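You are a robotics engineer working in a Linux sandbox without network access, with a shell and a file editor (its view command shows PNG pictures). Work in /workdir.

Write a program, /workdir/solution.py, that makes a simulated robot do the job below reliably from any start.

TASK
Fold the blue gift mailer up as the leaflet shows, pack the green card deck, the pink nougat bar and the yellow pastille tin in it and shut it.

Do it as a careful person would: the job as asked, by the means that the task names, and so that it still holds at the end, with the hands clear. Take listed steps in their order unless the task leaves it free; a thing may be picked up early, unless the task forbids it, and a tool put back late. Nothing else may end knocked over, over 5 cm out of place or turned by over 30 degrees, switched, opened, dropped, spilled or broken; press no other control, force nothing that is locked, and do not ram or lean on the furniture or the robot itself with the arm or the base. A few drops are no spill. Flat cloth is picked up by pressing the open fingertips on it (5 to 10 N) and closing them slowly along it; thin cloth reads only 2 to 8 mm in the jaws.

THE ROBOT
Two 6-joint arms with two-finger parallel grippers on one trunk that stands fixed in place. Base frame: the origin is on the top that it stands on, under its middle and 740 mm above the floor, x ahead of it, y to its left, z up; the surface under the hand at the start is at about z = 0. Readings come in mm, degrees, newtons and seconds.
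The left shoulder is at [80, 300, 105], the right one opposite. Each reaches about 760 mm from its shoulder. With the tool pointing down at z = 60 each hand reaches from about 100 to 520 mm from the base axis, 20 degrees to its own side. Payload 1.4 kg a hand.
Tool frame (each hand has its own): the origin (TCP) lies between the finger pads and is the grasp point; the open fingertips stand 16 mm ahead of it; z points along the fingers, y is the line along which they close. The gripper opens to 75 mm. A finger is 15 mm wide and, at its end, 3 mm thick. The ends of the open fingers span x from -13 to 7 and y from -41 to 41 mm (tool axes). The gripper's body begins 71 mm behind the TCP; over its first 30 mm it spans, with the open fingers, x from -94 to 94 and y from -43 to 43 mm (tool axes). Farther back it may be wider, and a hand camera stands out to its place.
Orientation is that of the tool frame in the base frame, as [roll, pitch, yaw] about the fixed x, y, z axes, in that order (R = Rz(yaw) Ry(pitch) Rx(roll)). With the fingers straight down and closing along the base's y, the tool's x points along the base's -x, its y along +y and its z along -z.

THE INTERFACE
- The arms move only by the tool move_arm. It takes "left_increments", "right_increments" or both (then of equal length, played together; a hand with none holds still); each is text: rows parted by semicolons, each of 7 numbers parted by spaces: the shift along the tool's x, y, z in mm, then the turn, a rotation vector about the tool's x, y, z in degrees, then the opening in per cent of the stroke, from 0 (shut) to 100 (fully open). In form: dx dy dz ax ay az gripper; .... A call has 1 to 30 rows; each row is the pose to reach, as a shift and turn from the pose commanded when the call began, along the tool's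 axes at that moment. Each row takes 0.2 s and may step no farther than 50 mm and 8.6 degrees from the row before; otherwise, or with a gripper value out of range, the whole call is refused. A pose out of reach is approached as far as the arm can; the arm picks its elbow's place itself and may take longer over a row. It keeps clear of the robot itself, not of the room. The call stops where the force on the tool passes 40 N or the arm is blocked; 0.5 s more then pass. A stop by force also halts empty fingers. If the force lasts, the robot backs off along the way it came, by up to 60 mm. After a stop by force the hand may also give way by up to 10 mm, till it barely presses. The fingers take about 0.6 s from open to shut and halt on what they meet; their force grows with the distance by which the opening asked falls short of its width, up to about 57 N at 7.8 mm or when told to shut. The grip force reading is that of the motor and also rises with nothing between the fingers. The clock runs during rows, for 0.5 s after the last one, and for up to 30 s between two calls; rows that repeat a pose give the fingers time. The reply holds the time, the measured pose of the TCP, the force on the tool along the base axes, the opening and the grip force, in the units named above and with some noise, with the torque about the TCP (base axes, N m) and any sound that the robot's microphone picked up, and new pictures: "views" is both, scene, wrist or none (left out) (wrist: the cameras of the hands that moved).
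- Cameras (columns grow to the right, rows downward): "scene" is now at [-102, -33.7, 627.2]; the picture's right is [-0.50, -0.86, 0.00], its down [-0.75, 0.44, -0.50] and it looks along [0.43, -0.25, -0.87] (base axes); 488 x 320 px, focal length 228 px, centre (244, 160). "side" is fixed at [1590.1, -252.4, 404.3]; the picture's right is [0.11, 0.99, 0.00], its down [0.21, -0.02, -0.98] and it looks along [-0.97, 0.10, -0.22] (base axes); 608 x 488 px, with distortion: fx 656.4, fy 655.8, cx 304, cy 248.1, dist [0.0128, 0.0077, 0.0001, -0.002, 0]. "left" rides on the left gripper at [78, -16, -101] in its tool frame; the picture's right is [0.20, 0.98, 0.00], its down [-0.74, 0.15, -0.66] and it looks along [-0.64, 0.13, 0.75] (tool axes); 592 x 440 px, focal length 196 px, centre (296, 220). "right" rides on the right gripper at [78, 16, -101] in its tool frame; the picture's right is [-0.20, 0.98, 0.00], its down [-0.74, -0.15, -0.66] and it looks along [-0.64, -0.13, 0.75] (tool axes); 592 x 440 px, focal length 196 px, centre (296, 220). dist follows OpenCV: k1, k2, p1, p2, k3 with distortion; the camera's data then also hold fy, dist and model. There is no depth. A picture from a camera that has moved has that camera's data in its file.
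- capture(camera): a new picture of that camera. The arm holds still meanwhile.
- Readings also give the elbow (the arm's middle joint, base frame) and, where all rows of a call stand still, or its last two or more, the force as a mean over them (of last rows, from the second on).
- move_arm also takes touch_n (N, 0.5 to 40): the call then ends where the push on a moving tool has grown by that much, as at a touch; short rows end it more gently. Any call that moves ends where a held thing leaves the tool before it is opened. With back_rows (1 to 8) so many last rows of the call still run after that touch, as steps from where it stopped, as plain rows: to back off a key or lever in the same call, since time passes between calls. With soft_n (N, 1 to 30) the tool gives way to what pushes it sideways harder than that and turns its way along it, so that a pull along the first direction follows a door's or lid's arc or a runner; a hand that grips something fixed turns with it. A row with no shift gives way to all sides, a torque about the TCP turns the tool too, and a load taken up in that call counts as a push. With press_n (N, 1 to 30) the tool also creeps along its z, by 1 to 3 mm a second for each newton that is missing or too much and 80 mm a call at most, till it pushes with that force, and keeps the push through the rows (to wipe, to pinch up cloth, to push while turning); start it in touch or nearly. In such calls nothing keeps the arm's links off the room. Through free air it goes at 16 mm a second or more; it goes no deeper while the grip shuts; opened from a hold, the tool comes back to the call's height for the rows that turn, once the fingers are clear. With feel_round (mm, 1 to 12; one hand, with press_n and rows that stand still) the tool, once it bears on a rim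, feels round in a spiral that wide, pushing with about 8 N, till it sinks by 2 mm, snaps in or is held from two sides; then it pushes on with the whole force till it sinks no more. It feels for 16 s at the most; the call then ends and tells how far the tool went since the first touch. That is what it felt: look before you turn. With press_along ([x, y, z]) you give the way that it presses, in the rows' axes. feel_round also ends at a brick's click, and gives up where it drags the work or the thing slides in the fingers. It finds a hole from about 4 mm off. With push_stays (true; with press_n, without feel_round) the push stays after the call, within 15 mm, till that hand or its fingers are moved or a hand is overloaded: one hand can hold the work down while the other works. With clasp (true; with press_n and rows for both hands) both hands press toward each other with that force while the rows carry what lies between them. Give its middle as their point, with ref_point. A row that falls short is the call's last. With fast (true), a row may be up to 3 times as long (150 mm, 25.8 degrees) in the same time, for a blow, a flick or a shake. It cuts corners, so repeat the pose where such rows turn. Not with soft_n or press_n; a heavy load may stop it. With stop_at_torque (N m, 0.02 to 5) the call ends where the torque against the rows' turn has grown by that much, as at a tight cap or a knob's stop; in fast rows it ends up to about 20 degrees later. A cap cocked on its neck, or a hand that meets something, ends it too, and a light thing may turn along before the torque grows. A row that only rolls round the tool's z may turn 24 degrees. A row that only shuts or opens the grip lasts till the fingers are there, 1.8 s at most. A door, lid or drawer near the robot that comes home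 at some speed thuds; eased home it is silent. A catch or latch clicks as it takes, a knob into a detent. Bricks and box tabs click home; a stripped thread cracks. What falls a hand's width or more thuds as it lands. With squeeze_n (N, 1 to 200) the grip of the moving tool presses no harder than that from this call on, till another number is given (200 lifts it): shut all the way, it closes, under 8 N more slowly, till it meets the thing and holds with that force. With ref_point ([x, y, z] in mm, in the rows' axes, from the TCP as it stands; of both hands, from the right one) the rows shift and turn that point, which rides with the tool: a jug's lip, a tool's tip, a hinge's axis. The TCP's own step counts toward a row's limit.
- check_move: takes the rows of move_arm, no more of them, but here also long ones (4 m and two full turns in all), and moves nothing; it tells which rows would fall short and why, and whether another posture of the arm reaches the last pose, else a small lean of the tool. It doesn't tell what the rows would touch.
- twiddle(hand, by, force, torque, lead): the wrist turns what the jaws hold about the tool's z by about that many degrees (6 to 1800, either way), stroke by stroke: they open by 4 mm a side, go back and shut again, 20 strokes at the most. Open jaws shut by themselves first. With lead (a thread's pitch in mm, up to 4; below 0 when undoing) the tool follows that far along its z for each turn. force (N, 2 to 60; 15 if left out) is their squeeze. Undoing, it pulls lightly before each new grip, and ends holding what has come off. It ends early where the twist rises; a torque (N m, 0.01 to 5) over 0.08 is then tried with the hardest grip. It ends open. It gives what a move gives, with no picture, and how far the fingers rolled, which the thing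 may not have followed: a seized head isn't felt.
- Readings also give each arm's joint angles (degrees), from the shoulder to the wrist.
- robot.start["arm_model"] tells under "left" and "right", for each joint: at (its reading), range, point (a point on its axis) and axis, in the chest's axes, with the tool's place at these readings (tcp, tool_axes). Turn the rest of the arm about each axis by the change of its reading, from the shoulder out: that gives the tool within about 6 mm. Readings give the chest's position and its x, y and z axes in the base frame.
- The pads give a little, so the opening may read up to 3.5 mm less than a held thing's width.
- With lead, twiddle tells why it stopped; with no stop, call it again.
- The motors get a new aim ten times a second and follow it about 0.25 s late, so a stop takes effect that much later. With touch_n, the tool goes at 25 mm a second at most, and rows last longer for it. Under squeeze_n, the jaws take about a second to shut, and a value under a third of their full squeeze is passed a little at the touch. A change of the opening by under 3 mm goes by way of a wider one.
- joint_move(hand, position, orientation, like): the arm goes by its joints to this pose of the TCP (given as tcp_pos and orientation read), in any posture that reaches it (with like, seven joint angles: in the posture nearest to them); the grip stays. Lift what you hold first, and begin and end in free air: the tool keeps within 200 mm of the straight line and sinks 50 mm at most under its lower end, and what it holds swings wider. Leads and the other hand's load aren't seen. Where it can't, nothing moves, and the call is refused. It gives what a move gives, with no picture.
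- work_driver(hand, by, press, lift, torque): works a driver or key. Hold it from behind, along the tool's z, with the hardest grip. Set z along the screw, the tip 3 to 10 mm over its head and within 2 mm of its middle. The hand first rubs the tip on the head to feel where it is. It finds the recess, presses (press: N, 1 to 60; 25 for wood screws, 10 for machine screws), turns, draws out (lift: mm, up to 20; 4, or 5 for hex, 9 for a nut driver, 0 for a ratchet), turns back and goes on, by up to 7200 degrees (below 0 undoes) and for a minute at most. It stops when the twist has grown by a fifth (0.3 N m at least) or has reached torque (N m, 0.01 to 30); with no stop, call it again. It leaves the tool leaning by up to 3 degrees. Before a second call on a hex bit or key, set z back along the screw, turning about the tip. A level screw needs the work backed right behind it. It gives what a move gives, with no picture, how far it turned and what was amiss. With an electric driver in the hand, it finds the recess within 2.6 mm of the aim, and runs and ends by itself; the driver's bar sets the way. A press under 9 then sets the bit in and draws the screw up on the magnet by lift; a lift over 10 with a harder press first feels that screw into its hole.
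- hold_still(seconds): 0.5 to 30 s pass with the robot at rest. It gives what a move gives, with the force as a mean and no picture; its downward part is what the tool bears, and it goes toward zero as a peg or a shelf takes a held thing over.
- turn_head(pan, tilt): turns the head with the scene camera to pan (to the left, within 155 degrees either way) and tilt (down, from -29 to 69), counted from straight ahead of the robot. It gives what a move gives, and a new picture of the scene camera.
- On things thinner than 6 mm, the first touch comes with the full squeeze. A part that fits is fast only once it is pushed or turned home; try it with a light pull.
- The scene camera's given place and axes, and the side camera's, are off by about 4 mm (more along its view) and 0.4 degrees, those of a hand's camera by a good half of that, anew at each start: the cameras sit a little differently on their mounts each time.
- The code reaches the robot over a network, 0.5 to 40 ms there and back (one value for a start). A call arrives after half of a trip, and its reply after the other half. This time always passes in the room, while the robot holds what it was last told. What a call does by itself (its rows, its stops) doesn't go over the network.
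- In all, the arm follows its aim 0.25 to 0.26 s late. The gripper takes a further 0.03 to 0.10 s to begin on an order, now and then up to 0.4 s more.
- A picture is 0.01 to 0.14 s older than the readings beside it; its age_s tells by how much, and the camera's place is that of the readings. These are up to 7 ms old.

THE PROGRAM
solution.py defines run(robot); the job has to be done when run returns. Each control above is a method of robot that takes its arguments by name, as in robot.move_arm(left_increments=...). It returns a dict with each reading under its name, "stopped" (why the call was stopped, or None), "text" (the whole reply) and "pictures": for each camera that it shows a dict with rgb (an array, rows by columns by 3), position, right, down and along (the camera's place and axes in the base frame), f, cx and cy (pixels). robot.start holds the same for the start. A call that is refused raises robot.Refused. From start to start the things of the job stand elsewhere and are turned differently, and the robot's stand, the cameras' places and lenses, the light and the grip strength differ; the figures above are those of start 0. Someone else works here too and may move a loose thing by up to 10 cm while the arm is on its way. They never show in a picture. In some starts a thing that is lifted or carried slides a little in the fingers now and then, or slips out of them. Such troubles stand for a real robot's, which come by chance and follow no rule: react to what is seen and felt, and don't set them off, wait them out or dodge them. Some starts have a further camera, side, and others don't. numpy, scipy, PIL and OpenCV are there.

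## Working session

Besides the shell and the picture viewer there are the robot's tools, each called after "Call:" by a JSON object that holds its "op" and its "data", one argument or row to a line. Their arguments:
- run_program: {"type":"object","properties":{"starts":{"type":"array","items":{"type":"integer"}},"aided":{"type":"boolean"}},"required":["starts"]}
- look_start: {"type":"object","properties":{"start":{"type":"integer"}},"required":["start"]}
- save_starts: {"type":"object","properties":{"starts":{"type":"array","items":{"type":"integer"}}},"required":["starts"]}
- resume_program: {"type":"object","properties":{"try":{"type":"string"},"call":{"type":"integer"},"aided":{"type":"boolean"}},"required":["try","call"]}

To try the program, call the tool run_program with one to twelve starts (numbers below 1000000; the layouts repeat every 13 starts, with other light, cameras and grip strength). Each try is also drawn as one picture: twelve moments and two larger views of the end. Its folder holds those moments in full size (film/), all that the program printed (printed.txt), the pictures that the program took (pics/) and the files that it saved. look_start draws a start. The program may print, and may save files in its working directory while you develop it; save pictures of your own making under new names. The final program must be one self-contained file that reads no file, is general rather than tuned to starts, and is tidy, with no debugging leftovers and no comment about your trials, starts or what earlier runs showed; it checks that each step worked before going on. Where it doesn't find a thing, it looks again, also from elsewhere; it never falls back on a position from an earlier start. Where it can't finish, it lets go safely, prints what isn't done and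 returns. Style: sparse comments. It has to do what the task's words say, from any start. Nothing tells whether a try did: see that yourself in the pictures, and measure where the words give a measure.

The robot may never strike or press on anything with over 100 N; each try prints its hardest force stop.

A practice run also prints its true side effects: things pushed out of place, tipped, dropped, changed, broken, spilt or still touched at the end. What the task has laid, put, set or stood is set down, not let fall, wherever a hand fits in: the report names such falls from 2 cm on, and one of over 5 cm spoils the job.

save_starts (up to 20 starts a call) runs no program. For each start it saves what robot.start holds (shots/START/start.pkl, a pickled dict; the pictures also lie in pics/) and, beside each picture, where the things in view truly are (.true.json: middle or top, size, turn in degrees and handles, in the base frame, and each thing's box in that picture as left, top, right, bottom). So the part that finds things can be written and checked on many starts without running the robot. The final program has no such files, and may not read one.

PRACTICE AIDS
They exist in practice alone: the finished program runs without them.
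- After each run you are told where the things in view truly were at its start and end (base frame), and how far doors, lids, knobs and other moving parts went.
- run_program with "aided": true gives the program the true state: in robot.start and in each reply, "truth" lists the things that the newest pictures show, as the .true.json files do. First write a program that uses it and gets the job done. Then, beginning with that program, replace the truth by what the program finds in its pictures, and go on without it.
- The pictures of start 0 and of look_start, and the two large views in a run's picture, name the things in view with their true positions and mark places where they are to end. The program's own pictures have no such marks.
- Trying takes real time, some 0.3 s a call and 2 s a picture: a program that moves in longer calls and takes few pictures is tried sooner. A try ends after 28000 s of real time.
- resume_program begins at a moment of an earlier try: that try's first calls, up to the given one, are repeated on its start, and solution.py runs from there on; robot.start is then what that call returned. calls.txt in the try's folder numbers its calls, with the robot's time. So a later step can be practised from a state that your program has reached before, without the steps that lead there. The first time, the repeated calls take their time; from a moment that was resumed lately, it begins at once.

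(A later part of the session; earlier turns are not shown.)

```bash
cd /workdir && cat src/b_see.py
```

```text
# ---------------------------------------------------------------- pictures

def outline_samples():
    points, normals, owners = [], [], []
    for index, (_, _, _, outline) in enumerate(PANELS.values()):
        for a, b in zip(outline, np.roll(outline, -1, 0)):
            length = norm(b - a)
            for along in np.linspace(2.5, length - 2.5, int(length / 5)):
                points.append(a + (b - a) * along / length)
                normals.append(np.cross(b - a, Z) / length)
                owners.append(index)
    return np.array(points), np.array(normals), np.array(owners)


def hangs_on(panel, crease):
    return panel is not None and (panel == crease or hangs_on(PANELS[panel][0], crease))


SAMPLES, NORMALS, OWNERS = outline_samples()
CARRIES = np.array([[hangs_on(panel, crease) for crease in CREASES] for panel in PANELS])


def twist(values):
    return shift(*values[:3]) @ turn(values[3:6])


def sample(image, pixels, outside=0.0):
    return ndimage.map_coordinates(image, [pixels[..., 1], pixels[..., 0]], order=1, cval=outside, output=float)


class View:
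    """A picture with the state of the arms when it was taken."""

    def __init__(self, name, picture, joints, openings, loads=()):
        self.name, self.joints, self.openings, self.loads = name, joints, openings, dict(loads)
        self.rgb = np.asarray(picture["rgb"], np.float32)
        self.focal, self.centre = picture["f"], np.array([picture["cx"], picture["cy"]]) - 0.5
        self.given = shift(*picture["position"])
        axes = np.column_stack([picture["right"], picture["down"], picture["along"]])
        self.given[:3, :3] = Rotation.from_matrix(axes).as_matrix()
        self.pose = self.given
        self.hidden = self.colour = self.tint = self.blue = self.cuts = None

    def balance(self, grey):
        self.colour = cv2.GaussianBlur(self.rgb, (0, 0), 0.7) * (grey.mean() / grey).astype(np.float32)
        red, _, blue = cv2.split(self.colour)
        self.tint = blue - red
        self.blue = np.clip((self.tint / (blue + red + 20) - 0.13) / 0.12, 0, 1)
        lines = cv2.morphologyEx(self.blue, cv2.MORPH_BLACKHAT, np.ones((9, 9)))
        self.cuts = cv2.GaussianBlur(lines * (1 - self.hidden), (0, 0), 2.5)

    def colours_at(self, points, image):
        """Colours of these points, and which of them are in sight."""
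        pixels = self.project(points)
        return np.stack([sample(plane, pixels) for plane in cv2.split(image)], -1), sample(self.hidden, pixels, 1) == 0

    def project(self, points):
        local = (points - self.pose[:3, 3]) @ self.pose[:3, :3]
        return self.centre + self.focal * local[..., :2] / np.maximum(local[..., 2:], 1)

    def cover(self, shapes):
        """Mask of the pixels that these convex shapes take up."""
        mask = np.zeros(self.rgb.shape[:2], np.uint8)
        for corners in shapes:
            depth = (corners - self.pose[:3, 3]) @ self.pose[:3, 2] - 15
            if depth.min() < 0:
                i, j = np.nonzero(np.outer(depth > 0, depth < 0))
                cuts = corners[i] + (corners[j] - corners[i]) * (depth[i] / (depth[i] - depth[j]))[:, None]
                corners = np.vstack([corners[depth > 0], cuts])
            if len(corners):
                hull = cv2.convexHull(np.round(16 * self.project(corners)).astype(np.int32))
                cv2.fillConvexPoly(mask, hull, 1, shift=4)
        return mask

    def card(self, poses):
        return self.cover([apply(poses[name], PANELS[name][3]) for name in PANELS])

    def edge_on(self, poses):
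        """Mask round the panels that show their cut edge rather than a face."""
        shapes = []
        for name, (_, _, _, outline) in PANELS.items():
            sight = apply(inv(poses[name]), self.pose[:3, 3]) - outline.mean(0)
            if abs(sight[2]) < 0.14 * norm(sight) and "top" not in name:
                shapes.append(apply(poses[name], np.vstack([outline - 4 * Z, outline + 4 * Z])))
        return self.cover(shapes)


ARM_SPREAD = np.r_[1, 1.2, 1.2, 2, 2, 2, [0.4] * 6, [0.4] * 3, 10, 6, 6, 0.4, 0.4, 0.1,
                   2, 2, 2, 1, 1, 1, 2, 2, 2, 0.2, 0.2, 0.2]
HEAD_SPREAD = np.r_[3, 3, 6, 0.4, 0.4, 0.4]
VIEW_SPREAD = np.r_[0.7, 0.7, 0.7, 0.15, 0.15, 0.15]
PART = {"left": slice(0, 33), "right": slice(33, 66), "scene": slice(66, 72)}
PLACE, ANGLES = slice(72, 75), slice(75, 91)


class Belief:
    """Kalman estimate of the errors of arms and cameras, the mailer's place and its crease angles."""

    def __init__(self):
        spread = np.r_[ARM_SPREAD, ARM_SPREAD, HEAD_SPREAD, 10, 10, 3, [0.1] * len(CREASES)]
        self.mean, self.cov = np.zeros(len(spread)), np.diag(spread ** 2)
        self.greys = {name: [] for name in PART}

    @property
    def box(self):
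        return planar(*self.mean[PLACE])

    @property
    def angles(self):
        return dict(zip(CREASES, self.mean[ANGLES]))

    def panels(self, changes=None):
        return fold({**self.angles, **(changes or {})}, self.box)

    def assume(self, index, value, spread):
        self.mean[index] = value
        self.cov[index], self.cov[:, index] = 0, 0
        self.cov[index, index] = spread ** 2

    def expect(self, crease, angle, spread):
        self.assume(ANGLES.start + CREASES.index(crease), angle, spread)

    def expect_box(self, pose, spread):
        for i, value in enumerate((*pose[:2, 3], heading(pose[:, 0]))):
            self.assume(PLACE.start + i, value, spread if i < 2 else spread / 2.5)

    def hand(self, hand, q, errors=None):
        """Where a hand truly is when its joints read q."""
        e = self.mean[PART[hand]] if errors is None else errors
        fore = sin(q[1] + q[2] - 14)
        load = np.r_[0, e[12:15] * [sin(q[1]) + 0.6 * fore, fore, sin(q[1:4].sum())], 0, 0]
        tip = links(hand, q + e[:6] + e[6:12] * np.radians(q - [50, 0, 120, 40, 90, 0]) + load)[4]
        return shift(*e[15:18]) @ turn(e[18:21], shoulder(hand)) @ tip @ twist(e[21:27])

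    def aim(self, hand, pose):
        """The joint angles to ask for so that the hand truly gets to a pose, and their margin."""
        asked = pose
        for _ in range(3):
            q, _ = solve(hand, asked)
            asked = links(hand, q)[4] @ inv(self.hand(hand, q)) @ pose
        return solve(hand, asked)

    def camera(self, view, errors):
        if view.name == "scene":
            return view.given @ twist(errors)
        q = view.joints[view.name]
        return self.hand(view.name, q, errors) @ inv(links(view.name, q)[4]) @ view.given @ twist(errors[27:])

    def camera_slopes(self, view):
        errors = self.mean[PART[view.name]]
        back = inv(self.camera(view, errors))
        moves = [back @ self.camera(view, errors + step) for step in 0.01 * np.eye(len(errors))]
        return np.array([[*m[:3, 3], *np.degrees([m[2, 1], m[0, 2], m[1, 0]])] for m in moves]).T / 0.01

    def mount(self, view):
        """Gives a view its corrected pose and the mask of what the robot hides."""
        view.pose = self.camera(view, self.mean[PART[view.name]])
        shapes = []
        for hand in HANDS:
            q = view.joints[hand]
            tip = self.hand(hand, q)
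            parts = hand_shapes(hand, view.openings[hand])
            shapes += [apply(tip, part) for part in (parts[:-2] if hand == view.name else parts)]
            if hand in view.loads:
                shapes.append(apply(tip, cuboid((-0.7, 0.5), (-0.55, 0.55), (-1.5, 1.5)) * ITEMS[view.loads[hand]]))
            shapes += [part + self.mean[PART[hand]][15:18] for part in arm_shapes(hand, q)]
        shapes.append(cuboid((-50, 45), (-45, 45), (0, 15)))
        margin = 3 if view.name == "scene" else 11
        view.hidden = cv2.dilate(view.cover(shapes), np.ones((margin, margin), np.uint8))
        colours, seen = view.colours_at(GRID[40:120:2, 70:230:2], view.rgb)
        seen &= (colours.min(-1) > 70) & (colours.max(-1) < np.minimum(1.3 * colours.min(-1), 253))
        if seen.sum() > 100:
            self.greys[view.name].append(np.median(colours[seen] / colours[seen].mean(1, keepdims=True), 0))
        view.balance(np.median(self.greys[view.name] or [np.ones(3)], 0))
        return view

    def contour(self, view):
        """Pixels on the mailer's silhouette, their normals, and their slopes by camera and mailer."""
        poses = self.panels()
        stack = np.array(list(poses.values()))[OWNERS]
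        up, points = stack[:, :3, 2], np.einsum("nij,nj->ni", stack[:, :3, :3], SAMPLES) + stack[:, :3, 3]
        facing = np.sign(((view.pose[:3, 3] - points) * up).sum(1))[:, None]
        points = points + PIVOT * facing * up
        pixels = view.project(points)
        along = view.project(points + np.cross(up, np.einsum("nij,nj->ni", stack[:, :3, :3], NORMALS))) - pixels
        weight = np.clip(norm(along, axis=1), 0, 1)
        normals = facing * along[:, ::-1] * [-1, 1] / (norm(along, axis=1)[:, None] + 1e-9)
        local, card = apply(inv(view.pose), points), view.card(poses)
        gap = (1.5 + 2 * view.focal / np.maximum(local[:, 2:], 30)) * normals
        blind = view.hidden | view.edge_on(poses)
        keep = ((local[:, 2] > 30) & (sample(blind, pixels, 1) == 0) & (sample(card, pixels - gap) > 0.5)
                & (sample(card, pixels + gap, 1) < 0.5) & (sample(card, pixels + 2 * gap, 1) < 0.5))
        points, local, normals = points[keep], local[keep], normals[keep]
        slope = view.focal / local[:, 2:] * np.c_[normals, -(normals * local[:, :2]).sum(1) / local[:, 2]]
        by_camera = -np.c_[slope, np.radians(np.cross(local, slope))]
        slope = slope @ view.pose[:3, :3].T
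        hinges = [(self.box[:3, 3], Z)]
        hinges += [(apply(poses[c], PANELS[c][1]), poses[c][:3, :3] @ PANELS[c][2]) for c in CREASES]
        by_turns = np.radians([np.cross(points - point, slope) @ axis for point, axis in hinges]).T
        by_turns[:, 1:] *= CARRIES[OWNERS[keep]]
        return pixels[keep], normals, weight[keep], by_camera, np.c_[slope[:, :2], by_turns]

    @staticmethod
    def edge_offsets(view, pixels, normals, reach):
        """How far along each normal the blue ends in the picture, and where that was found."""
        offsets = np.arange(-np.ceil(reach.max()) - 5, np.ceil(reach.max()) + 5.1, 0.5)
        lines = pixels[:, None] + normals[:, None] * offsets[:, None]
        blue = ndimage.uniform_filter1d(sample(view.blue, lines), 5, axis=1)
        blind = ndimage.maximum_filter1d(sample(view.hidden, lines, 1), 9, axis=1) > 0
        drop = (np.roll(blue, 4, 1) - np.roll(blue, -4, 1)) * ~blind * (abs(offsets) <= reach[:, None])
        rows, best = np.arange(len(pixels)), (drop - 0.25 * abs(offsets) / reach[:, None]).argmax(1)
        fall = -np.gradient(sample(view.tint, lines), axis=1) * (abs(offsets - offsets[best, None]) <= 2.5)
        fall = np.maximum(fall - 0.5 * fall.max(1, keepdims=True), 0)
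        found = (drop[rows, best] > 0.6) & (fall.sum(1) > 0)
        return (fall * offsets).sum(1) / (fall.sum(1) + 1e-9), found

    def fit(self, views):
        """Takes in the mailer's edges in these views. Returns the share of them that matched."""
        size = len(self.mean)
        prior = np.diag(np.r_[np.zeros(size), np.tile(VIEW_SPREAD, len(views)) ** 2])
        prior[:size, :size] = self.cov
        start = np.r_[self.mean, np.zeros(6 * len(views))]
        state, stiffness = start.copy(), inv(prior)
        chains = [self.camera_slopes(view) for view in views]
        for scale in (2.5, 2.5, 1.7, 1.1, 0.7, 0.4, 0.2, 0.1, 0):
            matrix, pull, matched, total = stiffness.copy(), stiffness @ (start - state), 0, 1e-9
            for k, (view, chain) in enumerate(zip(views, chains)):
                own = slice(size + 6 * k, size + 6 * k + 6)
                view.pose = self.camera(view, self.mean[PART[view.name]]) @ twist(state[own])
                pixels, normals, weight, by_camera, by_mailer = self.contour(view)
                if not len(pixels):
                    continue
                slopes = np.zeros((len(pixels), len(state)))
                slopes[:, PART[view.name]], slopes[:, own] = by_camera @ chain, by_camera
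                slopes[:, PLACE.start:size] = by_mailer
                reach = 2.5 + scale * np.minimum(np.sqrt((slopes @ prior * slopes).sum(1)), 16)
                miss, found = self.edge_offsets(view, pixels, normals, reach)
                matched, total = matched + weight @ found, total + weight.sum()
                weight = weight * found / (1 + (4 * miss / reach) ** 2) / (0.5 + reach / 4) ** 2
                matrix += slopes.T @ (weight[:, None] * slopes)
                pull += slopes.T @ (weight * miss)
            state += np.linalg.solve(matrix, pull)
            self.mean = state[:size].copy()
        self.cov = inv(matrix)[:size, :size]
        return matched / total

    def learn(self, hand, measure, spread):
        """Takes in that measure(errors of this arm) should be zero."""
        errors = self.mean[PART[hand]]
        miss = np.atleast_1d(measure(errors))
        slopes = np.zeros((len(miss), len(self.mean)))
        slopes[:, PART[hand]] = np.array([measure(errors + d) - miss for d in 0.01 * np.eye(len(errors))]).T / 0.01
        gain = self.cov @ slopes.T @ inv(slopes @ self.cov @ slopes.T + spread ** 2 * np.eye(len(miss)))
        self.mean, self.cov = self.mean - gain @ miss, self.cov - gain @ slopes @ self.cov


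CELL = 5.0
GRID = np.stack([*np.meshgrid(np.arange(-200, 800, CELL), np.arange(-750, 750, CELL), indexing="ij"),
                 np.zeros((200, 300))], -1)


def cells(points):
    """Column and row of points in maps laid out like GRID."""
    return (np.asarray(points)[..., :2] - GRID[0, 0, :2])[..., ::-1] / CELL


def find_blank(view):
    """Best place of the flat blank in a view of the table, and the share of it that shows blue."""
    pixels = view.project(GRID + CARD * Z)
    votes = ((2 * sample(view.blue, pixels) - 1) * (1 - sample(view.hidden, pixels, 1))).astype(np.float32)
    best = []
    for yaw in range(0, 360, 4):
        stencil = np.zeros((131, 131), np.float32)
        for _, _, _, outline in PANELS.values():
            corners = 65 + apply(turn(yaw * Z), outline)[:, 1::-1] / CELL
            cv2.fillConvexPoly(stencil, np.round(corners).astype(np.int32), 1)
        score = cv2.filter2D(votes, -1, stencil / stencil.sum(), borderType=cv2.BORDER_CONSTANT)
        best.append((score.max(), *GRID.reshape(-1, 3)[score.argmax(), :2], yaw))
    share, *place = max(best)
    return planar(*place), share


def agreement(views, panels):
    """How much more blue than other colours shows where these panels would be."""
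    return sum(((2 * view.blue - 1) * (view.card(panels) > view.hidden)).sum() for view in views)


def likeness(views, panels, name):
    """The agreement, and how well a panel's bare cut edge shows against other card to the hands' cameras."""
    rim = apply(panels[name], SAMPLES[OWNERS == list(PANELS).index(name)])
    cuts = [sample(view.cuts, view.project(rim)).mean() for view in views if view.name in HANDS]
    return agreement(views, panels) + 1500 * sum(cuts)


def find_moved(view, belief, reach):
    """Best place of the mailer, folded as it is, within this reach of where it was."""
    best = belief.box
    for step, count in ((reach / 5, 5), (reach / 20, 2)):
        steps = step * np.arange(-count, count + 1)
        best = max((best @ planar(*change) for change in itertools.product(steps, steps, steps[1:-1] / 3)),
                   key=lambda box: agreement([view], fold(belief.angles, box)))
    return best


def find_fingertips(belief, views):
    """Corrects a hand camera's place by where the open fingertips show in its pictures."""
    view, zoom, size = views[-1], 4, 24
    hand, q = view.name, view.joints[view.name]
    light = np.mean([np.log(v.rgb.max(2) + 10) for v in views], 0)
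    corners = np.array([(5, s * (view.openings[hand] / 2 + 0.7), 0) for s in (1, -1)])

    def predict(errors, points=corners):
        view.pose = belief.camera(view, errors)
        return view.project(apply(belief.hand(hand, q, errors), points))

    errors, seen = belief.mean[PART[hand]], []
    for apex, shape in zip(predict(errors), hand_shapes(hand, view.openings[hand])[:4:2]):
        patch = sample(light, apex + np.stack(np.meshgrid(*[np.arange(-size, size, 1 / zoom)] * 2), -1))
        finger = np.zeros((28 * zoom, 28 * zoom), np.float32)
        cv2.fillConvexPoly(finger, cv2.convexHull(np.int32(np.round(zoom * (predict(errors, shape) - apex + 14)))), 1)
        stencil = cv2.GaussianBlur(finger, (0, 0), 1.5 * zoom) - finger
        score = cv2.matchTemplate(patch.astype(np.float32), stencil - stencil.mean(), cv2.TM_CCORR)
        seen.append(apex + np.array(cv2.minMaxLoc(score)[3]) / zoom + 14 - size)
    moved = seen - predict(errors)
    if norm(moved[0] - moved[1]) < 5:
        belief.learn(hand, lambda e: (predict(e) - seen).ravel(), 0.6)
    return moved


# Hue range, least saturation and least brightness of each item's colour.
HUES = {"green card deck": (115, 172, 0.22, 25), "pink nougat bar": (322, 362, 0.14, 60),
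        "yellow pastille tin": (39, 64, 0.3, 60)}


def item_corners(name):
    return cuboid((-0.5, 0.5), (-0.5, 0.5), (0, 1)) * ITEMS[name]


def item_mask(view, name, purity=1.0):
    low, high, saturation, brightness = HUES[name]
    h, s, v = cv2.split(cv2.cvtColor(view.colour, cv2.COLOR_RGB2HSV))
    return (((h - low) % 360 < high - low) & (s > purity * saturation) & (v > brightness)).astype(np.uint8)


def find_item(view, name, table):
    """Pose of an item on the table in a view, or None. A purer colour parts it from things of like hue."""
    top = view.cover([GRID[(table > 0) & (table < 10)][::3]])
    masks = [item_mask(view, name, purity) for purity in (0.7, 1, 1.5, 2.1)]
    finds = [(misfit, pose) for mask in masks + [masks[0] & top] for misfit, pose in match_item(view, name, mask)
             if sample(table, cells(apply(pose, item_corners(name)))).any()]
    return min(finds + [(1.0, None)], key=lambda find: find[0])[1]


def match_item(view, name, mask):
    """Misfits and poses for the patches of a mask that might be the item with its light label."""
    length, width, height = ITEMS[name]
    count, labels = cv2.connectedComponents(cv2.dilate(mask, np.ones((3, 3), np.uint8)))
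    plain = (np.ptp(view.colour, axis=2) < 0.14 * view.colour.max(2)) | (view.blue > 0.5)
    for label in np.nonzero(np.bincount(labels[mask > 0], minlength=count) > 25)[0]:
        hull = cv2.convexHull(np.argwhere((labels == label) & (mask > 0))[:, ::-1].astype(np.int32))
        rays = np.c_[(hull[:, 0] - view.centre) / view.focal, np.ones(len(hull))] @ view.pose[:3, :3].T
        if rays[:, 2].max() > -0.15:
            continue
        ground = view.pose[:2, 3] + rays[:, :2] * (height / 2 - view.pose[2, 3]) / rays[:, 2:]
        middle, sides, yaw = cv2.minAreaRect(ground.astype(np.float32))
        if not (0.6 * length < max(sides) < length + 35 and 0.6 * width < min(sides) < width + 35):
            continue
        blob = cv2.fillConvexPoly(np.zeros_like(mask), hull, 1)
        ring = cv2.dilate(blob, np.ones((11, 11), np.uint8)) > cv2.dilate(blob, np.ones((5, 5), np.uint8))
        if plain[ring].mean() < 0.5:
            continue
        rim = np.argwhere((blob > cv2.erode(blob, np.ones((3, 3), np.uint8))) & (mask > view.hidden))[:, ::-1]
        if len(rim) < 0.3 * cv2.arcLength(hull, True):
            continue
        rim = rim[::1 + len(rim) // 150]
        scale = np.sqrt(blob.sum())

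        def misfit(place):
            edge = cv2.convexHull(view.project(apply(planar(*place), item_corners(name))).astype(np.float32))[:, 0]
            normals = (np.roll(edge, -1, 0) - edge)[:, ::-1] * [1, -1]
            normals /= norm(normals, axis=1)[:, None]
            outside = (rim @ normals.T - (edge * normals).sum(1)).max(1) + 0.5
            return np.log1p((outside / (1 + 0.02 * scale)) ** 2).mean()

        for start in ([*middle, yaw], [*middle, yaw + 90]):
            simplex = start + np.vstack([np.zeros(3), 6 * np.eye(3)])
            found = minimize(misfit, start, method="Nelder-Mead", options={"initial_simplex": simplex, "xatol": 0.1})
            pose = planar(*found.x)
            label = view.project(apply(pose, cuboid(np.linspace(-0.25, 0.25, 7), (-0.12, 0, 0.12), (1,)) * ITEMS[name]))
            whole = view.cover([apply(pose, item_corners(name))]) > view.hidden
            bare = (whole > blob).sum() / (whole.sum() + 1)
            yield found.fun + sample(mask, label).mean() + bare + 1 - plain[ring].mean(), pose


# The leaflet's face in a frame under the middle of its lower edge, with y to its back.
LEAFLET_HALF = np.array([210.0, 152, 6])
LEAFLET_FACE = turn(55 * X) @ shift(y=LEAFLET_HALF[1])


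def find_leaflet(view, panels):
    """Pose of the leaflet's face, known by its nine bluish drawings on cream paper, or None."""
    warmth = -view.tint / (view.colour[..., 0] + view.colour[..., 2] + 1)
    paper = (warmth > 0.02) & (warmth < 0.11) & (view.colour[..., 0] > 80)
    ink = (warmth < -0.04) > cv2.dilate(view.card(panels), np.ones((5, 5), np.uint8))
    drawings = cuboid((-134, 0, 134), (-104, -14, 70), (0,))
    between = cuboid((-198, -67, 67, 198), (-142, -58, 26, 108), (0,))
    around = np.vstack([cuboid((-222, 222), (-120, 0, 120), (0,)), cuboid((-170, 0, 170), (-164, 164), (0,))])
    place = np.array([250.0, 0, 180])
    for span, step, blur in (((400, 600, 180), (16, 16, 6), 3), ((24, 24, 6), (3, 3, 1), 2)):
        xs, ys, yaws = (np.arange(p - r, p + r, d) for p, r, d in zip(place, span, step))
        origins = cuboid(xs, ys, (0,))[:, None]

        def share(mask, spots):
            mask = cv2.GaussianBlur(np.float32(mask > view.hidden), (0, 0), blur)
            return np.array([sample(mask, view.project(origins + apply(turn(yaw * Z) @ LEAFLET_FACE, spots))).mean(1)
                             for yaw in yaws])

        scores = share(ink, drawings) * (share(paper, between) - 0.7 * share(paper, around))
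        i, j = np.unravel_index(scores.argmax(), scores.shape)
        place = np.r_[origins[j, 0, :2], yaws[i]]
    return planar(*place) @ LEAFLET_FACE if scores.max() > 0.1 else None


def find_table(views, panels):
    """Map of how far each cell lies inside the table's plain grey top."""
    top = np.zeros(GRID.shape[:2], bool)
    for view in views:
        colours, seen = view.colours_at(GRID, view.colour)
        smooth = ndimage.morphological_gradient(np.log(colours.mean(2) + 5), 3) < 0.12
        top |= ndimage.binary_opening(seen & smooth & (np.ptp(colours, axis=2) < 0.08 * colours.max(2)), np.ones((5, 5)))
    card = sample(views[0].card(panels), views[0].project(GRID)) > 0
    labels, _ = ndimage.label(top | ndimage.binary_dilation(card, iterations=6))
    top &= np.isin(labels, labels[card | (norm(GRID, axis=2) < 150)])
    hull = cv2.convexHull(np.argwhere(top | card)[:, ::-1].astype(np.int32))
    return CELL * ndimage.distance_transform_edt(cv2.fillConvexPoly(np.zeros(labels.shape, np.uint8), hull, 1))
```

```bash
cd /workdir && cat src/a_geom.py; cat mk rs so; cat dev/trace.py; cat dev/sub.py
```

```text
"""Folds the blue gift mailer, packs the deck, the nougat bar and the tin in it and shuts it.

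Lengths are in mm, angles in degrees and poses are 4 x 4 matrices. A hand's pose is that of the
point between its fingertips. The mailer's frame lies under the middle of its base, with x towards
its right wall and y towards its lid.
"""
import contextlib
import itertools
import re
from collections import namedtuple

import cv2
import numpy as np
from numpy.linalg import inv, norm
from scipy import ndimage
from scipy.optimize import minimize
from scipy.spatial.transform import Rotation

X, Y, Z = np.eye(3)
HANDS = ("left", "right")
SIGN = {"left": -1, "right": 1}
OTHER = {"left": "right", "right": "left"}


class Trouble(Exception):
    """A step that did not work."""


# ---------------------------------------------------------------- geometry

def sin(deg):
    return np.sin(np.radians(deg))


def cos(deg):
    return np.cos(np.radians(deg))


def heading(v):
    return np.degrees(np.arctan2(v[1], v[0]))


def wrap(deg):
    return (deg + 180) % 360 - 180


def shift(x=0.0, y=0.0, z=0.0):
    pose = np.eye(4)
    pose[:3, 3] = x, y, z
    return pose


def turn(vector, about=None):
    pose = np.eye(4)
    pose[:3, :3] = cv2.Rodrigues(np.radians(np.asarray(vector, float)))[0]
    if about is not None:
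        pose[:3, 3] = about - pose[:3, :3] @ about
    return pose


def turn_of(pose):
    return Rotation.from_matrix(pose[:3, :3]).as_rotvec(degrees=True)


def planar(x, y, yaw):
    return shift(x, y) @ turn(yaw * Z)


def apply(pose, points):
    return np.asarray(points, float) @ pose[:3, :3].T + pose[:3, 3]


def blend(a, b, share):
    pose = a @ turn(share * turn_of(inv(a) @ b))
    pose[:3, 3] += share * (b[:3, 3] - a[:3, 3])
    return pose


def cuboid(xs, ys, zs):
    return np.array(list(itertools.product(xs, ys, zs)), float)


def to_segment(points, a, b):
    share = np.clip((points - a) @ (b - a) / ((b - a) @ (b - a)), 0, 1)
    return norm(points - a - share[:, None] * (b - a), axis=1)


# ---------------------------------------------------------------- the arms

LOW = np.array([-148.0, -88, 2, -88, 2, -118])
HIGH = np.array([173.0, 118, 175, 88, 178, 118])
UPPER, FORE, WRIST = 264.0, np.array([-60.0, 0, 245]), 74.0
WRIST_TO_TIP = np.array([45.0, 0, 182.3])
TIP_TO_TCP = shift(-1, 0, -16)
STROKE = 75.0
MAST = [(30 * X, 600 * Z - 182 * X, 21), (0 * Z, 80 * Z, 36)]
# Sections of a finger: z, least x and thickness.
FINGER = [(0, -5, 1.5), (-16, -15, 3.5), (-27, -25, 5.5), (-56, -57, 16), (-70, -93, 21), (-80, -93, 21)]
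# Spheres round the camera, the wrist and the housing, which the robot keeps off its own body.
BULK = np.array([(77, 0, -117, 38), (-45, 0, -180, 42)]
                + [(x, s * y, -86, 32) for x, y in ((-75, 34), (-45, 48), (-10, 32)) for s in (1, -1)], float)


def shoulder(hand):
    return np.array([60.0, -300 * SIGN[hand], 105.1])


def links(hand, q):
    """Poses of the shoulder, elbow, forearm's end, wrist and fingertips."""
    s = SIGN[hand]
    chain = [shift(*shoulder(hand)) @ turn(s * q[0] * Z) @ shift(20) @ turn(q[1] * Y)]
    chain.append(chain[-1] @ shift(z=UPPER) @ turn(q[2] * Y))
    chain.append(chain[-1] @ shift(*FORE) @ turn(q[3] * Y))
    chain.append(chain[-1] @ shift(z=WRIST))
    chain.append(chain[-1] @ turn(s * (q[4] - 90) * X) @ turn(s * q[5] * Z) @ shift(*WRIST_TO_TIP))
    return chain


def solve(hand, pose):
    """Joint angles for a pose, and how far they keep from the limits."""
    s = SIGN[hand]
    wrist = apply(pose, -WRIST_TO_TIP) - shoulder(hand)
    swing = heading(wrist)
    back = turn(-swing * Z)
    rest = back @ pose
    pitch = heading(rest[[2, 0], 2]) % 360
    rest = turn(-pitch * Y) @ rest
    side = heading([rest[2, 2], -rest[1, 2]])
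    roll = heading((turn(-side * X) @ rest)[:2, 0])
    x, _, z = apply(back, wrist) - [20 + WRIST * sin(pitch), 0, WRIST * cos(pitch)]
    span, fore = np.hypot(x, z), norm(FORE)
    bend = np.degrees(np.arccos(np.clip((span ** 2 - UPPER ** 2 - fore ** 2) / (2 * UPPER * fore), -1, 1)))
    lift = heading([z, x]) - heading([UPPER + fore * cos(bend), fore * sin(bend)])
    elbow = bend - heading(FORE[[2, 0]])
    q = np.array([s * swing, lift, elbow, pitch - lift - elbow, 90 + s * side, s * roll])
    return q, min((q - LOW).min(), (HIGH - q).min(), (UPPER + fore - 6 - span) / 2)


def body_gap(hand, q):
    """Clearance of the hand from its own arm and from the mast."""
    chain = links(hand, q)
    balls, sizes = np.vstack([apply(chain[4], BULK[:, :3]), apply(chain[3], 48 * X)]), np.r_[BULK[:, 3], 54]
    foot = shoulder(hand) * [1, 1, 0.1]
    bars = [(chain[0][:3, 3], chain[1][:3, 3], 36), (foot, shoulder(hand), 54), (foot - 100 * Y, foot + 100 * Y, 47), *MAST]
    return min((to_segment(balls, a, b) - sizes - radius).min() for a, b, radius in bars)


def guard_balls(hand, q):
    """Spheres round a hand and its wrist that the robot keeps off those of the other arm."""
    chain = links(hand, q)
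    return np.vstack([np.c_[apply(chain[4], BULK[:, :3]), BULK[:, 3]], [*apply(chain[3], (-85, 0, 12)), 10]])


def balls_gap(a, b):
    return (norm(a[:, None, :3] - b[:, :3], axis=2) - a[:, 3:] - b[:, 3]).min()


def hand_shapes(hand, opening):
    """Corners of the convex parts of a hand in its own frame."""
    shapes = []
    for s, sections in itertools.product((1, -1), (FINGER[:4], FINGER[3:])):
        shapes.append(np.vstack([cuboid((x, 5 - z / 40), (s * opening / 2, s * (opening / 2 + thick)), (z,))
                                 for z, x, thick in sections]))
    shapes.append(cuboid((-95, 7), (-43, 43), (-111, -80)))
    shapes.append(np.array([(32 * cos(a) - 45, 32 * sin(a), z) for a in range(0, 360, 45) for z in (-215, -111)]))
    shapes.append(cuboid((66, 100), (-20, 20), (-145, -110)) + 16 * SIGN[hand] * Y)
    shapes.append(cuboid((-20, 70), (-5, 5), (-140, -125)) + 10 * SIGN[hand] * Y)
    return shapes


def arm_shapes(hand, q):
    chain = links(hand, q)
    return [apply(chain[0], cuboid((-34, 34), (-36, 36), (-40, UPPER))),
            apply(chain[1], cuboid((-90, 34), (-42, 42), (-34, 60))),
            apply(chain[1], cuboid((-92, -28), (-34, 34), (0, 275))),
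            apply(chain[3], cuboid((-32, 78), (-34, 34), (-WRIST - 30, 32))),
            cuboid((-42, 42), (-42, 42), (-105, 0)) + shoulder(hand)]


# ---------------------------------------------------------------- the mailer

CARD = 3.0
PIVOT = CARD / 2


def make_panels():
    """name: parent, point on the crease, axis of the crease, outline in the flat blank."""
    def whole(half):
        return half + [(-x, y) for x, y in half[::-1]]

    ear = [(90, 57), (135, 56.5), (140, 61), (140, 108), (117, 124), (90, 124.5)]
    wing = [(82, 129), (95, 131), (108, 136), (120, 144.5), (133, 156), (146.5, 172), (146.5, 202.5), (82, 225)]
    tuck = [(79.5, 231.6), (79.5, 273), (77.5, 283), (72.5, 290.5), (65, 295.7), (56, 297.5)]
    panels = {"base": (None, (0, 0), X, whole([(93, -54), (93, 54)])),
              "front": ("base", (0, -54), -X, whole([(90, -127), (90, -54)])),
              "back": ("base", (0, 54), X, whole([(90, 54), (90, 127)])),
              "lid": ("back", (0, 127), X, whole([(83, 127), (83, 231.6)])),
              "tuck": ("lid", (0, 231.6), X, whole(tuck))}
    for side, s in SIGN.items():
        for name, parent, outline in (
                ("front ear", "front", [(x, -y) for x, y in ear[::-1]]),
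                ("back ear", "back", ear),
                ("wing", "lid", wing),
                ("outer", "base", [(93, -54), (166.4, -54), (166.4, 54), (93, 54)]),
                ("top", f"{side} outer", [(166.4, -51), (173, -51), (173, 51), (166.4, 51)]),
                ("inner", f"{side} top", [(173, -51), (243.5, -48), (243.5, 48), (173, 51)])):
            panels[f"{side} {name}"] = (parent, (s * outline[0][0], 0), -s * Y, [(s * x, y) for x, y in outline[::s]])
    return {name: (parent, np.array([*point, PIVOT]), axis, np.array([(x, y, PIVOT) for x, y in outline]))
            for name, (parent, point, axis, outline) in panels.items()}


PANELS = make_panels()
CREASES = list(PANELS)[1:]
ITEMS = {"green card deck": (88, 57, 16), "pink nougat bar": (115, 36, 16), "yellow pastille tin": (75, 50, 16)}


def fold(angles, base=np.eye(4)):
    """For each panel, the pose that takes it from the flat blank to where these angles put it."""
    poses = {"base": base}
    for name in CREASES:
        parent, point, axis, _ = PANELS[name]
        poses[name] = poses[parent] @ turn(angles.get(name, 0) * axis, point)
    return poses
#!/usr/bin/env python
"""mk [final | first last [rundir]] [at=call] [x=extra.py] [moves=1]"""
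import sys,glob,pickle
a=[x for x in sys.argv[1:] if '=' not in x]; kw=dict(x.split('=') for x in sys.argv[1:] if '=' in x)
s=''.join(open(f).read() for f in sorted(glob.glob('/workdir/src/*.py')))
if a!=['final']:
    s+=(open(kw['x']).read() if 'x' in kw else '')+open('/workdir/dev/trace.py').read()+f"DEV.update(first={a[0]},last={a[1]},moves={kw.get('moves',0)})\n"
    if a[2:]:
        d=f'/workdir/runs/{a[2]}'
        if 'at' in kw:
            n=int(kw['at']); st=max((x for x in(pickle.load(open(f,'rb')) for f in glob.glob(d+'/state*.pkl')) if x['n']<=n),key=lambda x:x['n'])
            for r in pickle.load(open(d+'/log.pkl','rb')):
                if r['n']>n: break
                st['belief']['mean']=r['mean']; st.update(n=r['n'],asked=r['asked'],openings=r.get('openings') or {h:r[h+'_opening'] for h in('left','right')},**r.get('more',{}))
                if r['cov'] is not None: st['belief']['cov']=r['cov'].astype(float)
        else: st=pickle.load(open(f'{d}/state{a[0]}.pkl','rb'))
        s+=f"DEV['state']={pickle.dumps(st)!r}\n"; print('resume at call',st['n'])
open('/workdir/solution.py','w').write(s)
#!/usr/bin/env python
"""replica run: rs seed [first [last]] [k=v sim options] ; film via ./film"""
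import sys,os,glob,pickle
os.environ['OMP_NUM_THREADS']=os.environ['OPENBLAS_NUM_THREADS']='1'
sys.path.insert(0,'/workdir/dev'); import sim
sim.cv2.setNumThreads(1)
a=[x for x in sys.argv[1:] if '=' not in x]; kw={k:v if k=='x' else eval(v) for k,v in(x.split('=') for x in sys.argv[1:] if '=' in x)}
seed=int(a[0]); first=int(a[1]) if a[1:] else 0; last=int(a[2]) if a[2:] else 99; d=f'/workdir/tmp/s{seed}'; os.makedirs(d,exist_ok=True)
G={}
for f in sorted(glob.glob('/workdir/src/*.py'))+([kw.pop('x')] if 'x' in kw else [])+['/workdir/dev/trace.py']: exec(compile(open(f).read(),f,'exec'),G)
G['DEV'].update(dir=d,first=first,last=last,moves=kw.pop('moves',0))
if first:
    s=sim.Sim.__new__(sim.Sim); s.__dict__=pickle.load(open(f'{d}/sim{first}.pkl','rb')); s.__dict__.update(kw); s.start=s.reply(); G['DEV']['state']=open(f'{d}/state{first}.pkl','rb').read()
else:
    for f in glob.glob(d+'/*'): os.remove(f)
    s=sim.Sim(seed,**kw)
s.film=[s.d.time,.2]; s.frames=[]; G['run'](s); pickle.dump(s.__dict__,open(d+'/end.pkl','wb'))
#!/bin/bash
# so seed|rundir stage : compact log
f=tmp/s$1/out.txt; [ -f $f ] || f=$(ls runs/${1#last}*/out.txt | tail -1)
if [ ${2:-0} -ge 12 ]; then X='s/ [lr][fb]e [0-9]*\/[0-9na]*//g;s/ [lr][oti] 90.\(8[789]\|9[012]\|nan\)//g'; else X=''; fi
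grep -A1900 "== ${2:-0} " $f | grep -v '^ *[<>] gauge' | tail -n ${3:-60} | sed 's/  */ /g;s/\[ /[/g' | sed "$X" | cut -c1-${4:-200}


# ================= development tracing (not part of the final program)
import pickle, time, traceback, os, functools
np.set_printoptions(precision=1, suppress=True, linewidth=220)
DEV = dict(out=None, truth={}, n=0, log=[], depth=0, ims=[], dir='.', first=0, last=99, state=None)
def say(*a): print(' ' * DEV['depth'] + ' '.join(map(str, a)), file=DEV['out'], flush=True)
def short(n): return ''.join(w[0] for w in n.split()) if ' ' in n else n[0].upper()
TRUE_NAMES = {'front wall': 'front', 'back wall': 'back', 'tuck flap': 'tuck', 'lid tuck': 'tuck'}
for _s in HANDS: TRUE_NAMES.update({f'{_s} outer wall': f'{_s} outer', f'{_s} wall top': f'{_s} top', f'{_s} inner wall': f'{_s} inner', f'front {_s} ear': f'{_s} front ear', f'back {_s} ear': f'{_s} back ear', f'{_s} lid wing': f'{_s} wing', f'lid {_s} wing': f'{_s} wing'})
def true_line(rig):
    T, B = DEV['truth'], rig.belief; b = T.get('base'); o = []
    if b and 'centre' in b: o.append('box %s err %s z%.0f t%s' % (B.mean[PLACE], np.r_[B.mean[PLACE][:2] - b['centre'][:2], wrap(B.mean[PLACE][2] - b['yaw'])], b['centre'][2], b.get('tilt')))
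    if (type(rig.robot).__name__ == 'Sim'): o[-1:] = ['box %s t%s' % (B.mean[PLACE], b['tilt'])] + ['%s%s' % (h[0], (inv(B.box) @ rig.pose(h) - inv(planar(*b['centre'][:2], b['yaw'])) @ rig.robot.body(h + 'tip'))[:3, 3]) for h in HANDS if rig.asked[h][0] > 0]
    for c in CREASES:
        t = T.get(c, {}).get('now', np.nan)
        if abs(t) > 2 or abs(B.angles[c]) > 2: o.append('%s %.0f/%.0f' % (short(c), B.angles[c], t))
    return ' '.join(o)
_call, _fit = Rig.call, Belief.fit
def call(self, control, **k):
    v = _call(self, control, **k); r = self.reply; DEV['n'] += 1; DEV['rig'] = self
    for t in r.get('truth') or []:
        n = t['name'].replace('blue gift mailer', '').strip() or 'base'; DEV['truth'][TRUE_NAMES.get(n, n)] = t
    odd = {a: b for a, b in r.items() if 'reach' in a or a in ('sound', 'heard') or 'leant' in a or a == 'stopped' and b}
    if odd: say('!!', DEV['n'], *[a[:5] + ' ' + str(b).replace('the arm would ', '') for a, b in odd.items()])
    if control == 'move_arm' and DEV.get('moves'):
        T = DEV['truth']; b = T.get('base', {}); old = DEV.setdefault('old', {}); ch = ['%s%.0f' % (short(c), T[c]['now']) for c in CREASES if 'now' in T.get(c, {}) and abs(T[c]['now'] - old.get(c, 0)) > 1.5 and not old.update({c: T[c]['now']})]
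        say('m', DEV['n'], 't%.0f' % r['clock'], *['%s d%s F%s o%.1f' % (h[0], (self.pose(h) - self.goal(h))[:3, 3].round().astype(int), self.force(h).round().astype(int), self.width(h)) for h in HANDS if h + '_increments' in k or DEV['moves'] == 2], '|', *['%.0f' % x for x in (*b.get('centre', ()), b.get('yaw', 0), b.get('tilt') or 0)], *ch)
    if not (type(self.robot).__name__ == 'Sim'): DEV['log'].append(dict(r, n=DEV['n'], mean=self.belief.mean.copy(), cov=self.belief.cov.copy() if v else None, asked=dict(self.asked), openings=dict(self.openings), more=dict(items=dict(self.items), loads=dict(self.loads), packed=list(self.packed)), pictures={a.name: r['pictures'][a.name] for a in v}))
    return v
def fit(self, views):
    m = _fit(self, views); say('fit', DEV['n'], ''.join(v.name[0] for v in views), '%.2f' % m, true_line(DEV['rig']))
    for v in views:
        im = v.rgb[..., ::-1].astype(np.uint8).copy(); im[cv2.morphologyEx(v.hidden, cv2.MORPH_GRADIENT, np.ones((2, 2))) > 0] = (0, 255, 255); px, n, *_ = self.contour(v)
        if len(px):
            for p, f in zip(px, self.edge_offsets(v, px, n, np.full(len(px), 2.5))[1]): cv2.circle(im, tuple(np.round(p).astype(int)), 1, (0, 255, 0) if f else (0, 0, 255), -1)
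        cv2.imwrite('%s/ov_%03d_%s.jpg' % (DEV['dir'], DEV['n'], v.name[0]), im if v.name == 'scene' else im[::-1, ::-1])
    return m
Rig.call, Belief.fit = call, fit
def brief(a):
    if isinstance(a, np.ndarray) and a.shape == (4, 4): return str(np.r_[a[:3, 3], heading(a[:, 0])].round())
    if isinstance(a, list) and len(a) > 5 or getattr(a, 'ndim', 0) > 2: return '..'
    if isinstance(a, (list, tuple)): return '(' + ','.join(map(brief, a[:3])) + ')'
    return '%.1f' % a if isinstance(a, float) else '' if callable(a) else str(a)[:30]
def traced(f):
    @functools.wraps(f)
    def g(rig, *a, **k):
        say('>', f.__name__, *map(brief, a), 'call', DEV['n'], 't%.0f' % rig.reply['clock']); DEV['depth'] += 1
        try: r = f(rig, *a, **k)
        finally: DEV['depth'] -= 1
        if r is not None and not callable(r): say('<', f.__name__, brief(r))
        if (type(rig.robot).__name__ == 'Sim'):
            h = {k: round(v) for k, v in rig.robot.hits.items() if v > 1}; rig.robot.hits.clear()
            if h: say('  hits', h)
        return r
    return g
for _n, _f in list(globals().items()):
    if type(_f).__name__ == 'function' and _f.__code__.co_varnames[:1] == ('rig',) and _n not in ('true_line', 'work_place', 'side_place', 'pinch', 'bear_evenly', 'place_near', 'check', 'holds', 'inside_table', 'fixture_gap', 'note_items', 'slide_way', 'clear_area', 'locate_blank', 'best_stroke', 'set_aside', 'let_go', 'pin_down', 'holding', 'free_places', 'take_front', 'behind_wing', 'behind_corner', 'flattest', 'swing_back') and 'ease' not in _n: globals()[_n] = traced(_f)
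def run(robot):
    DEV['out'] = DEV['out'] or open(DEV['dir'] + '/out.txt', 'w'); rig = DEV['rig'] = Rig(robot)
    if DEV['state']:
        s = pickle.loads(DEV['state']); DEV['n'] = s.pop('n'); rig.belief.__dict__.update(s.pop('belief')); rig.__dict__.update(s)
    try:
        for i, (name, stage) in enumerate(STAGES):
            if not DEV['first'] <= i <= DEV['last']: continue
            t = time.process_time(); say('==', i, name); stage(rig)
            say('== done', i, 'call', DEV['n'], 't%.0f' % rig.reply['clock'], 'cpu%.0f' % (time.process_time() - t))
            s = {k: v for k, v in rig.__dict__.items() if k not in ('robot', 'reply')}; s.update(belief=rig.belief.__dict__, n=DEV['n']); pickle.dump(s, open(f"{DEV['dir']}/state{i + 1}.pkl", 'wb'))
            if (type(robot).__name__ == 'Sim'): pickle.dump(robot.__dict__, open(f"{DEV['dir']}/sim{i + 1}.pkl", 'wb'))
        say('ALL DONE')
    except Exception as e: say('FAILED', [f'{f.name}:{f.lineno}' for f in traceback.extract_tb(e.__traceback__) if f.name != 'g'], repr(e)); print('failed')
    finally:
        say('end', 't%.1f' % rig.reply['clock'], {k: round(v) for k, v in vars(robot).get('hits', {}).items() if v > 1}, true_line(rig)); say('items', *[(t.get('centre'), t.get('yaw'), t.get('tilt')) for k, t in DEV['truth'].items() if k in ITEMS])
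        if DEV['log']: pickle.dump(DEV['log'], open('log.pkl', 'wb'))
_move = Rig.move
def move(self, plans, **k):
    if DEV.get('moves') != 3 or any(s.goal is not None and s.goal.ndim == 1 for p in plans.values() for s in p): return _move(self, plans, **k)
    for steps in itertools.zip_longest(*plans.values(), fillvalue=Step()): _move(self, {h: [s] for h, s in zip(plans, steps)}, **k)
Rig.move = move
def sub(f,a,b,n=1):
    import glob
    f=glob.glob('/workdir/src/%s*.py'%f)[0] if len(f)==1 else f
    s=open(f).read(); assert a in s,(f,a); open(f,'w').write(s.replace(a,b) if n==0 else s.replace(a,b,n))
def redef(f,name,text):
    import glob,re
    f=glob.glob('/workdir/src/%s*.py'%f)[0]
    s=open(f).read(); m=re.search(r'^def %s\(.*?(?=^\S|\Z)'%name,s,re.S|re.M); assert m,name
    tail=m[0][len(m[0].rstrip()):]
    open(f,'w').write(s[:m.start()]+(text.strip('\n')+tail if text else '')+s[m.end():])
```

```bash
cd /workdir && grep -n "def \|^class " dev/sim.py | cut -c1-220; grep -n "stuck\|light\|fmu" dev/sim.py | cut -c1-330
```

```text
7:def faces(V):
15:def layout(k):
23:class Sim:
25:    def __init__(s,seed,err=1.,mu=1.2,mut=.5,soft=.09,keep=.57,jit=0):
28:        def geom(body,V,col,kind,name,mass=.05,mu=mut,edge=None):
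51:        def panel(n):
75:    def rad(s,h,q): return np.radians(q-[0,0,0,0,90,0]+s.E[h]['dq'])
76:    def readq(s,h): return np.degrees(s.d.qpos[s.qi[h]])+[0,0,0,0,90,0]-s.E[h]['dq']
77:    def body(s,n):
79:    def angles(s): return dict(zip(CREASES,np.degrees(s.d.qpos[s.cq])))
80:    def tick(s):
121:    def run(s,t,to=None,limit=None):
128:    def camera(s,c):
133:    def draw(s,T,f,w,h,skip='',k=2):
157:    def picture(s,c):
161:    def truth(s):
166:    def reply(s,cams=(),stopped=None,**more):
174:    def move_arm(s,views=None,touch_n=None,squeeze_n=None,press_n=None,**k):
202:    def joint_move(s,hand,position,orientation,like=None):
206:    def check_move(s,**k): return {'text':'every row is in reach'}
207:    def capture(s,camera): return s.reply([camera])
208:    def hold_still(s,seconds): s.run(seconds); return s.reply()
209:    def turn_head(s,pan,tilt): s.head=[pan,tilt]; s.run(1); return s.reply(['scene'])
210:    def view(s,eye,at,f=420,w=400,h=300):
85:        if getattr(s,'light',1)!=getattr(s,'lit',1):
86:            for n in ITEMS: b=s.m.body(n); f=s.light/getattr(s,'lit',1); b.mass*=f; b.inertia*=f
87:            s.lit=s.light
88:        if hasattr(s,'fmu'):
90:                if 'fin' in s.m.geom(i).name: s.m.geom_friction[i,0]=s.fmu; s.m.geom_priority[i]=2
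91:            del s.fmu
101:        if all(s.lock.values()): m.dof_frictionloss[s.cd[:2]]=getattr(s,'stuck',.1)
134:        f,w,h=f*k,w*k,h*k; im=np.full((h,w,3),(130,95,60),np.uint8); zb=np.zeros((h,w),np.float32); V=inv(T); light=V[:3,:3]@np.array([.3,.4,.87])
155:                im[y0:y1,x0:x1][mk]=np.array(edge if edge and abs(n0[2])<.5 else col)*(.72+.3*n@light)
```

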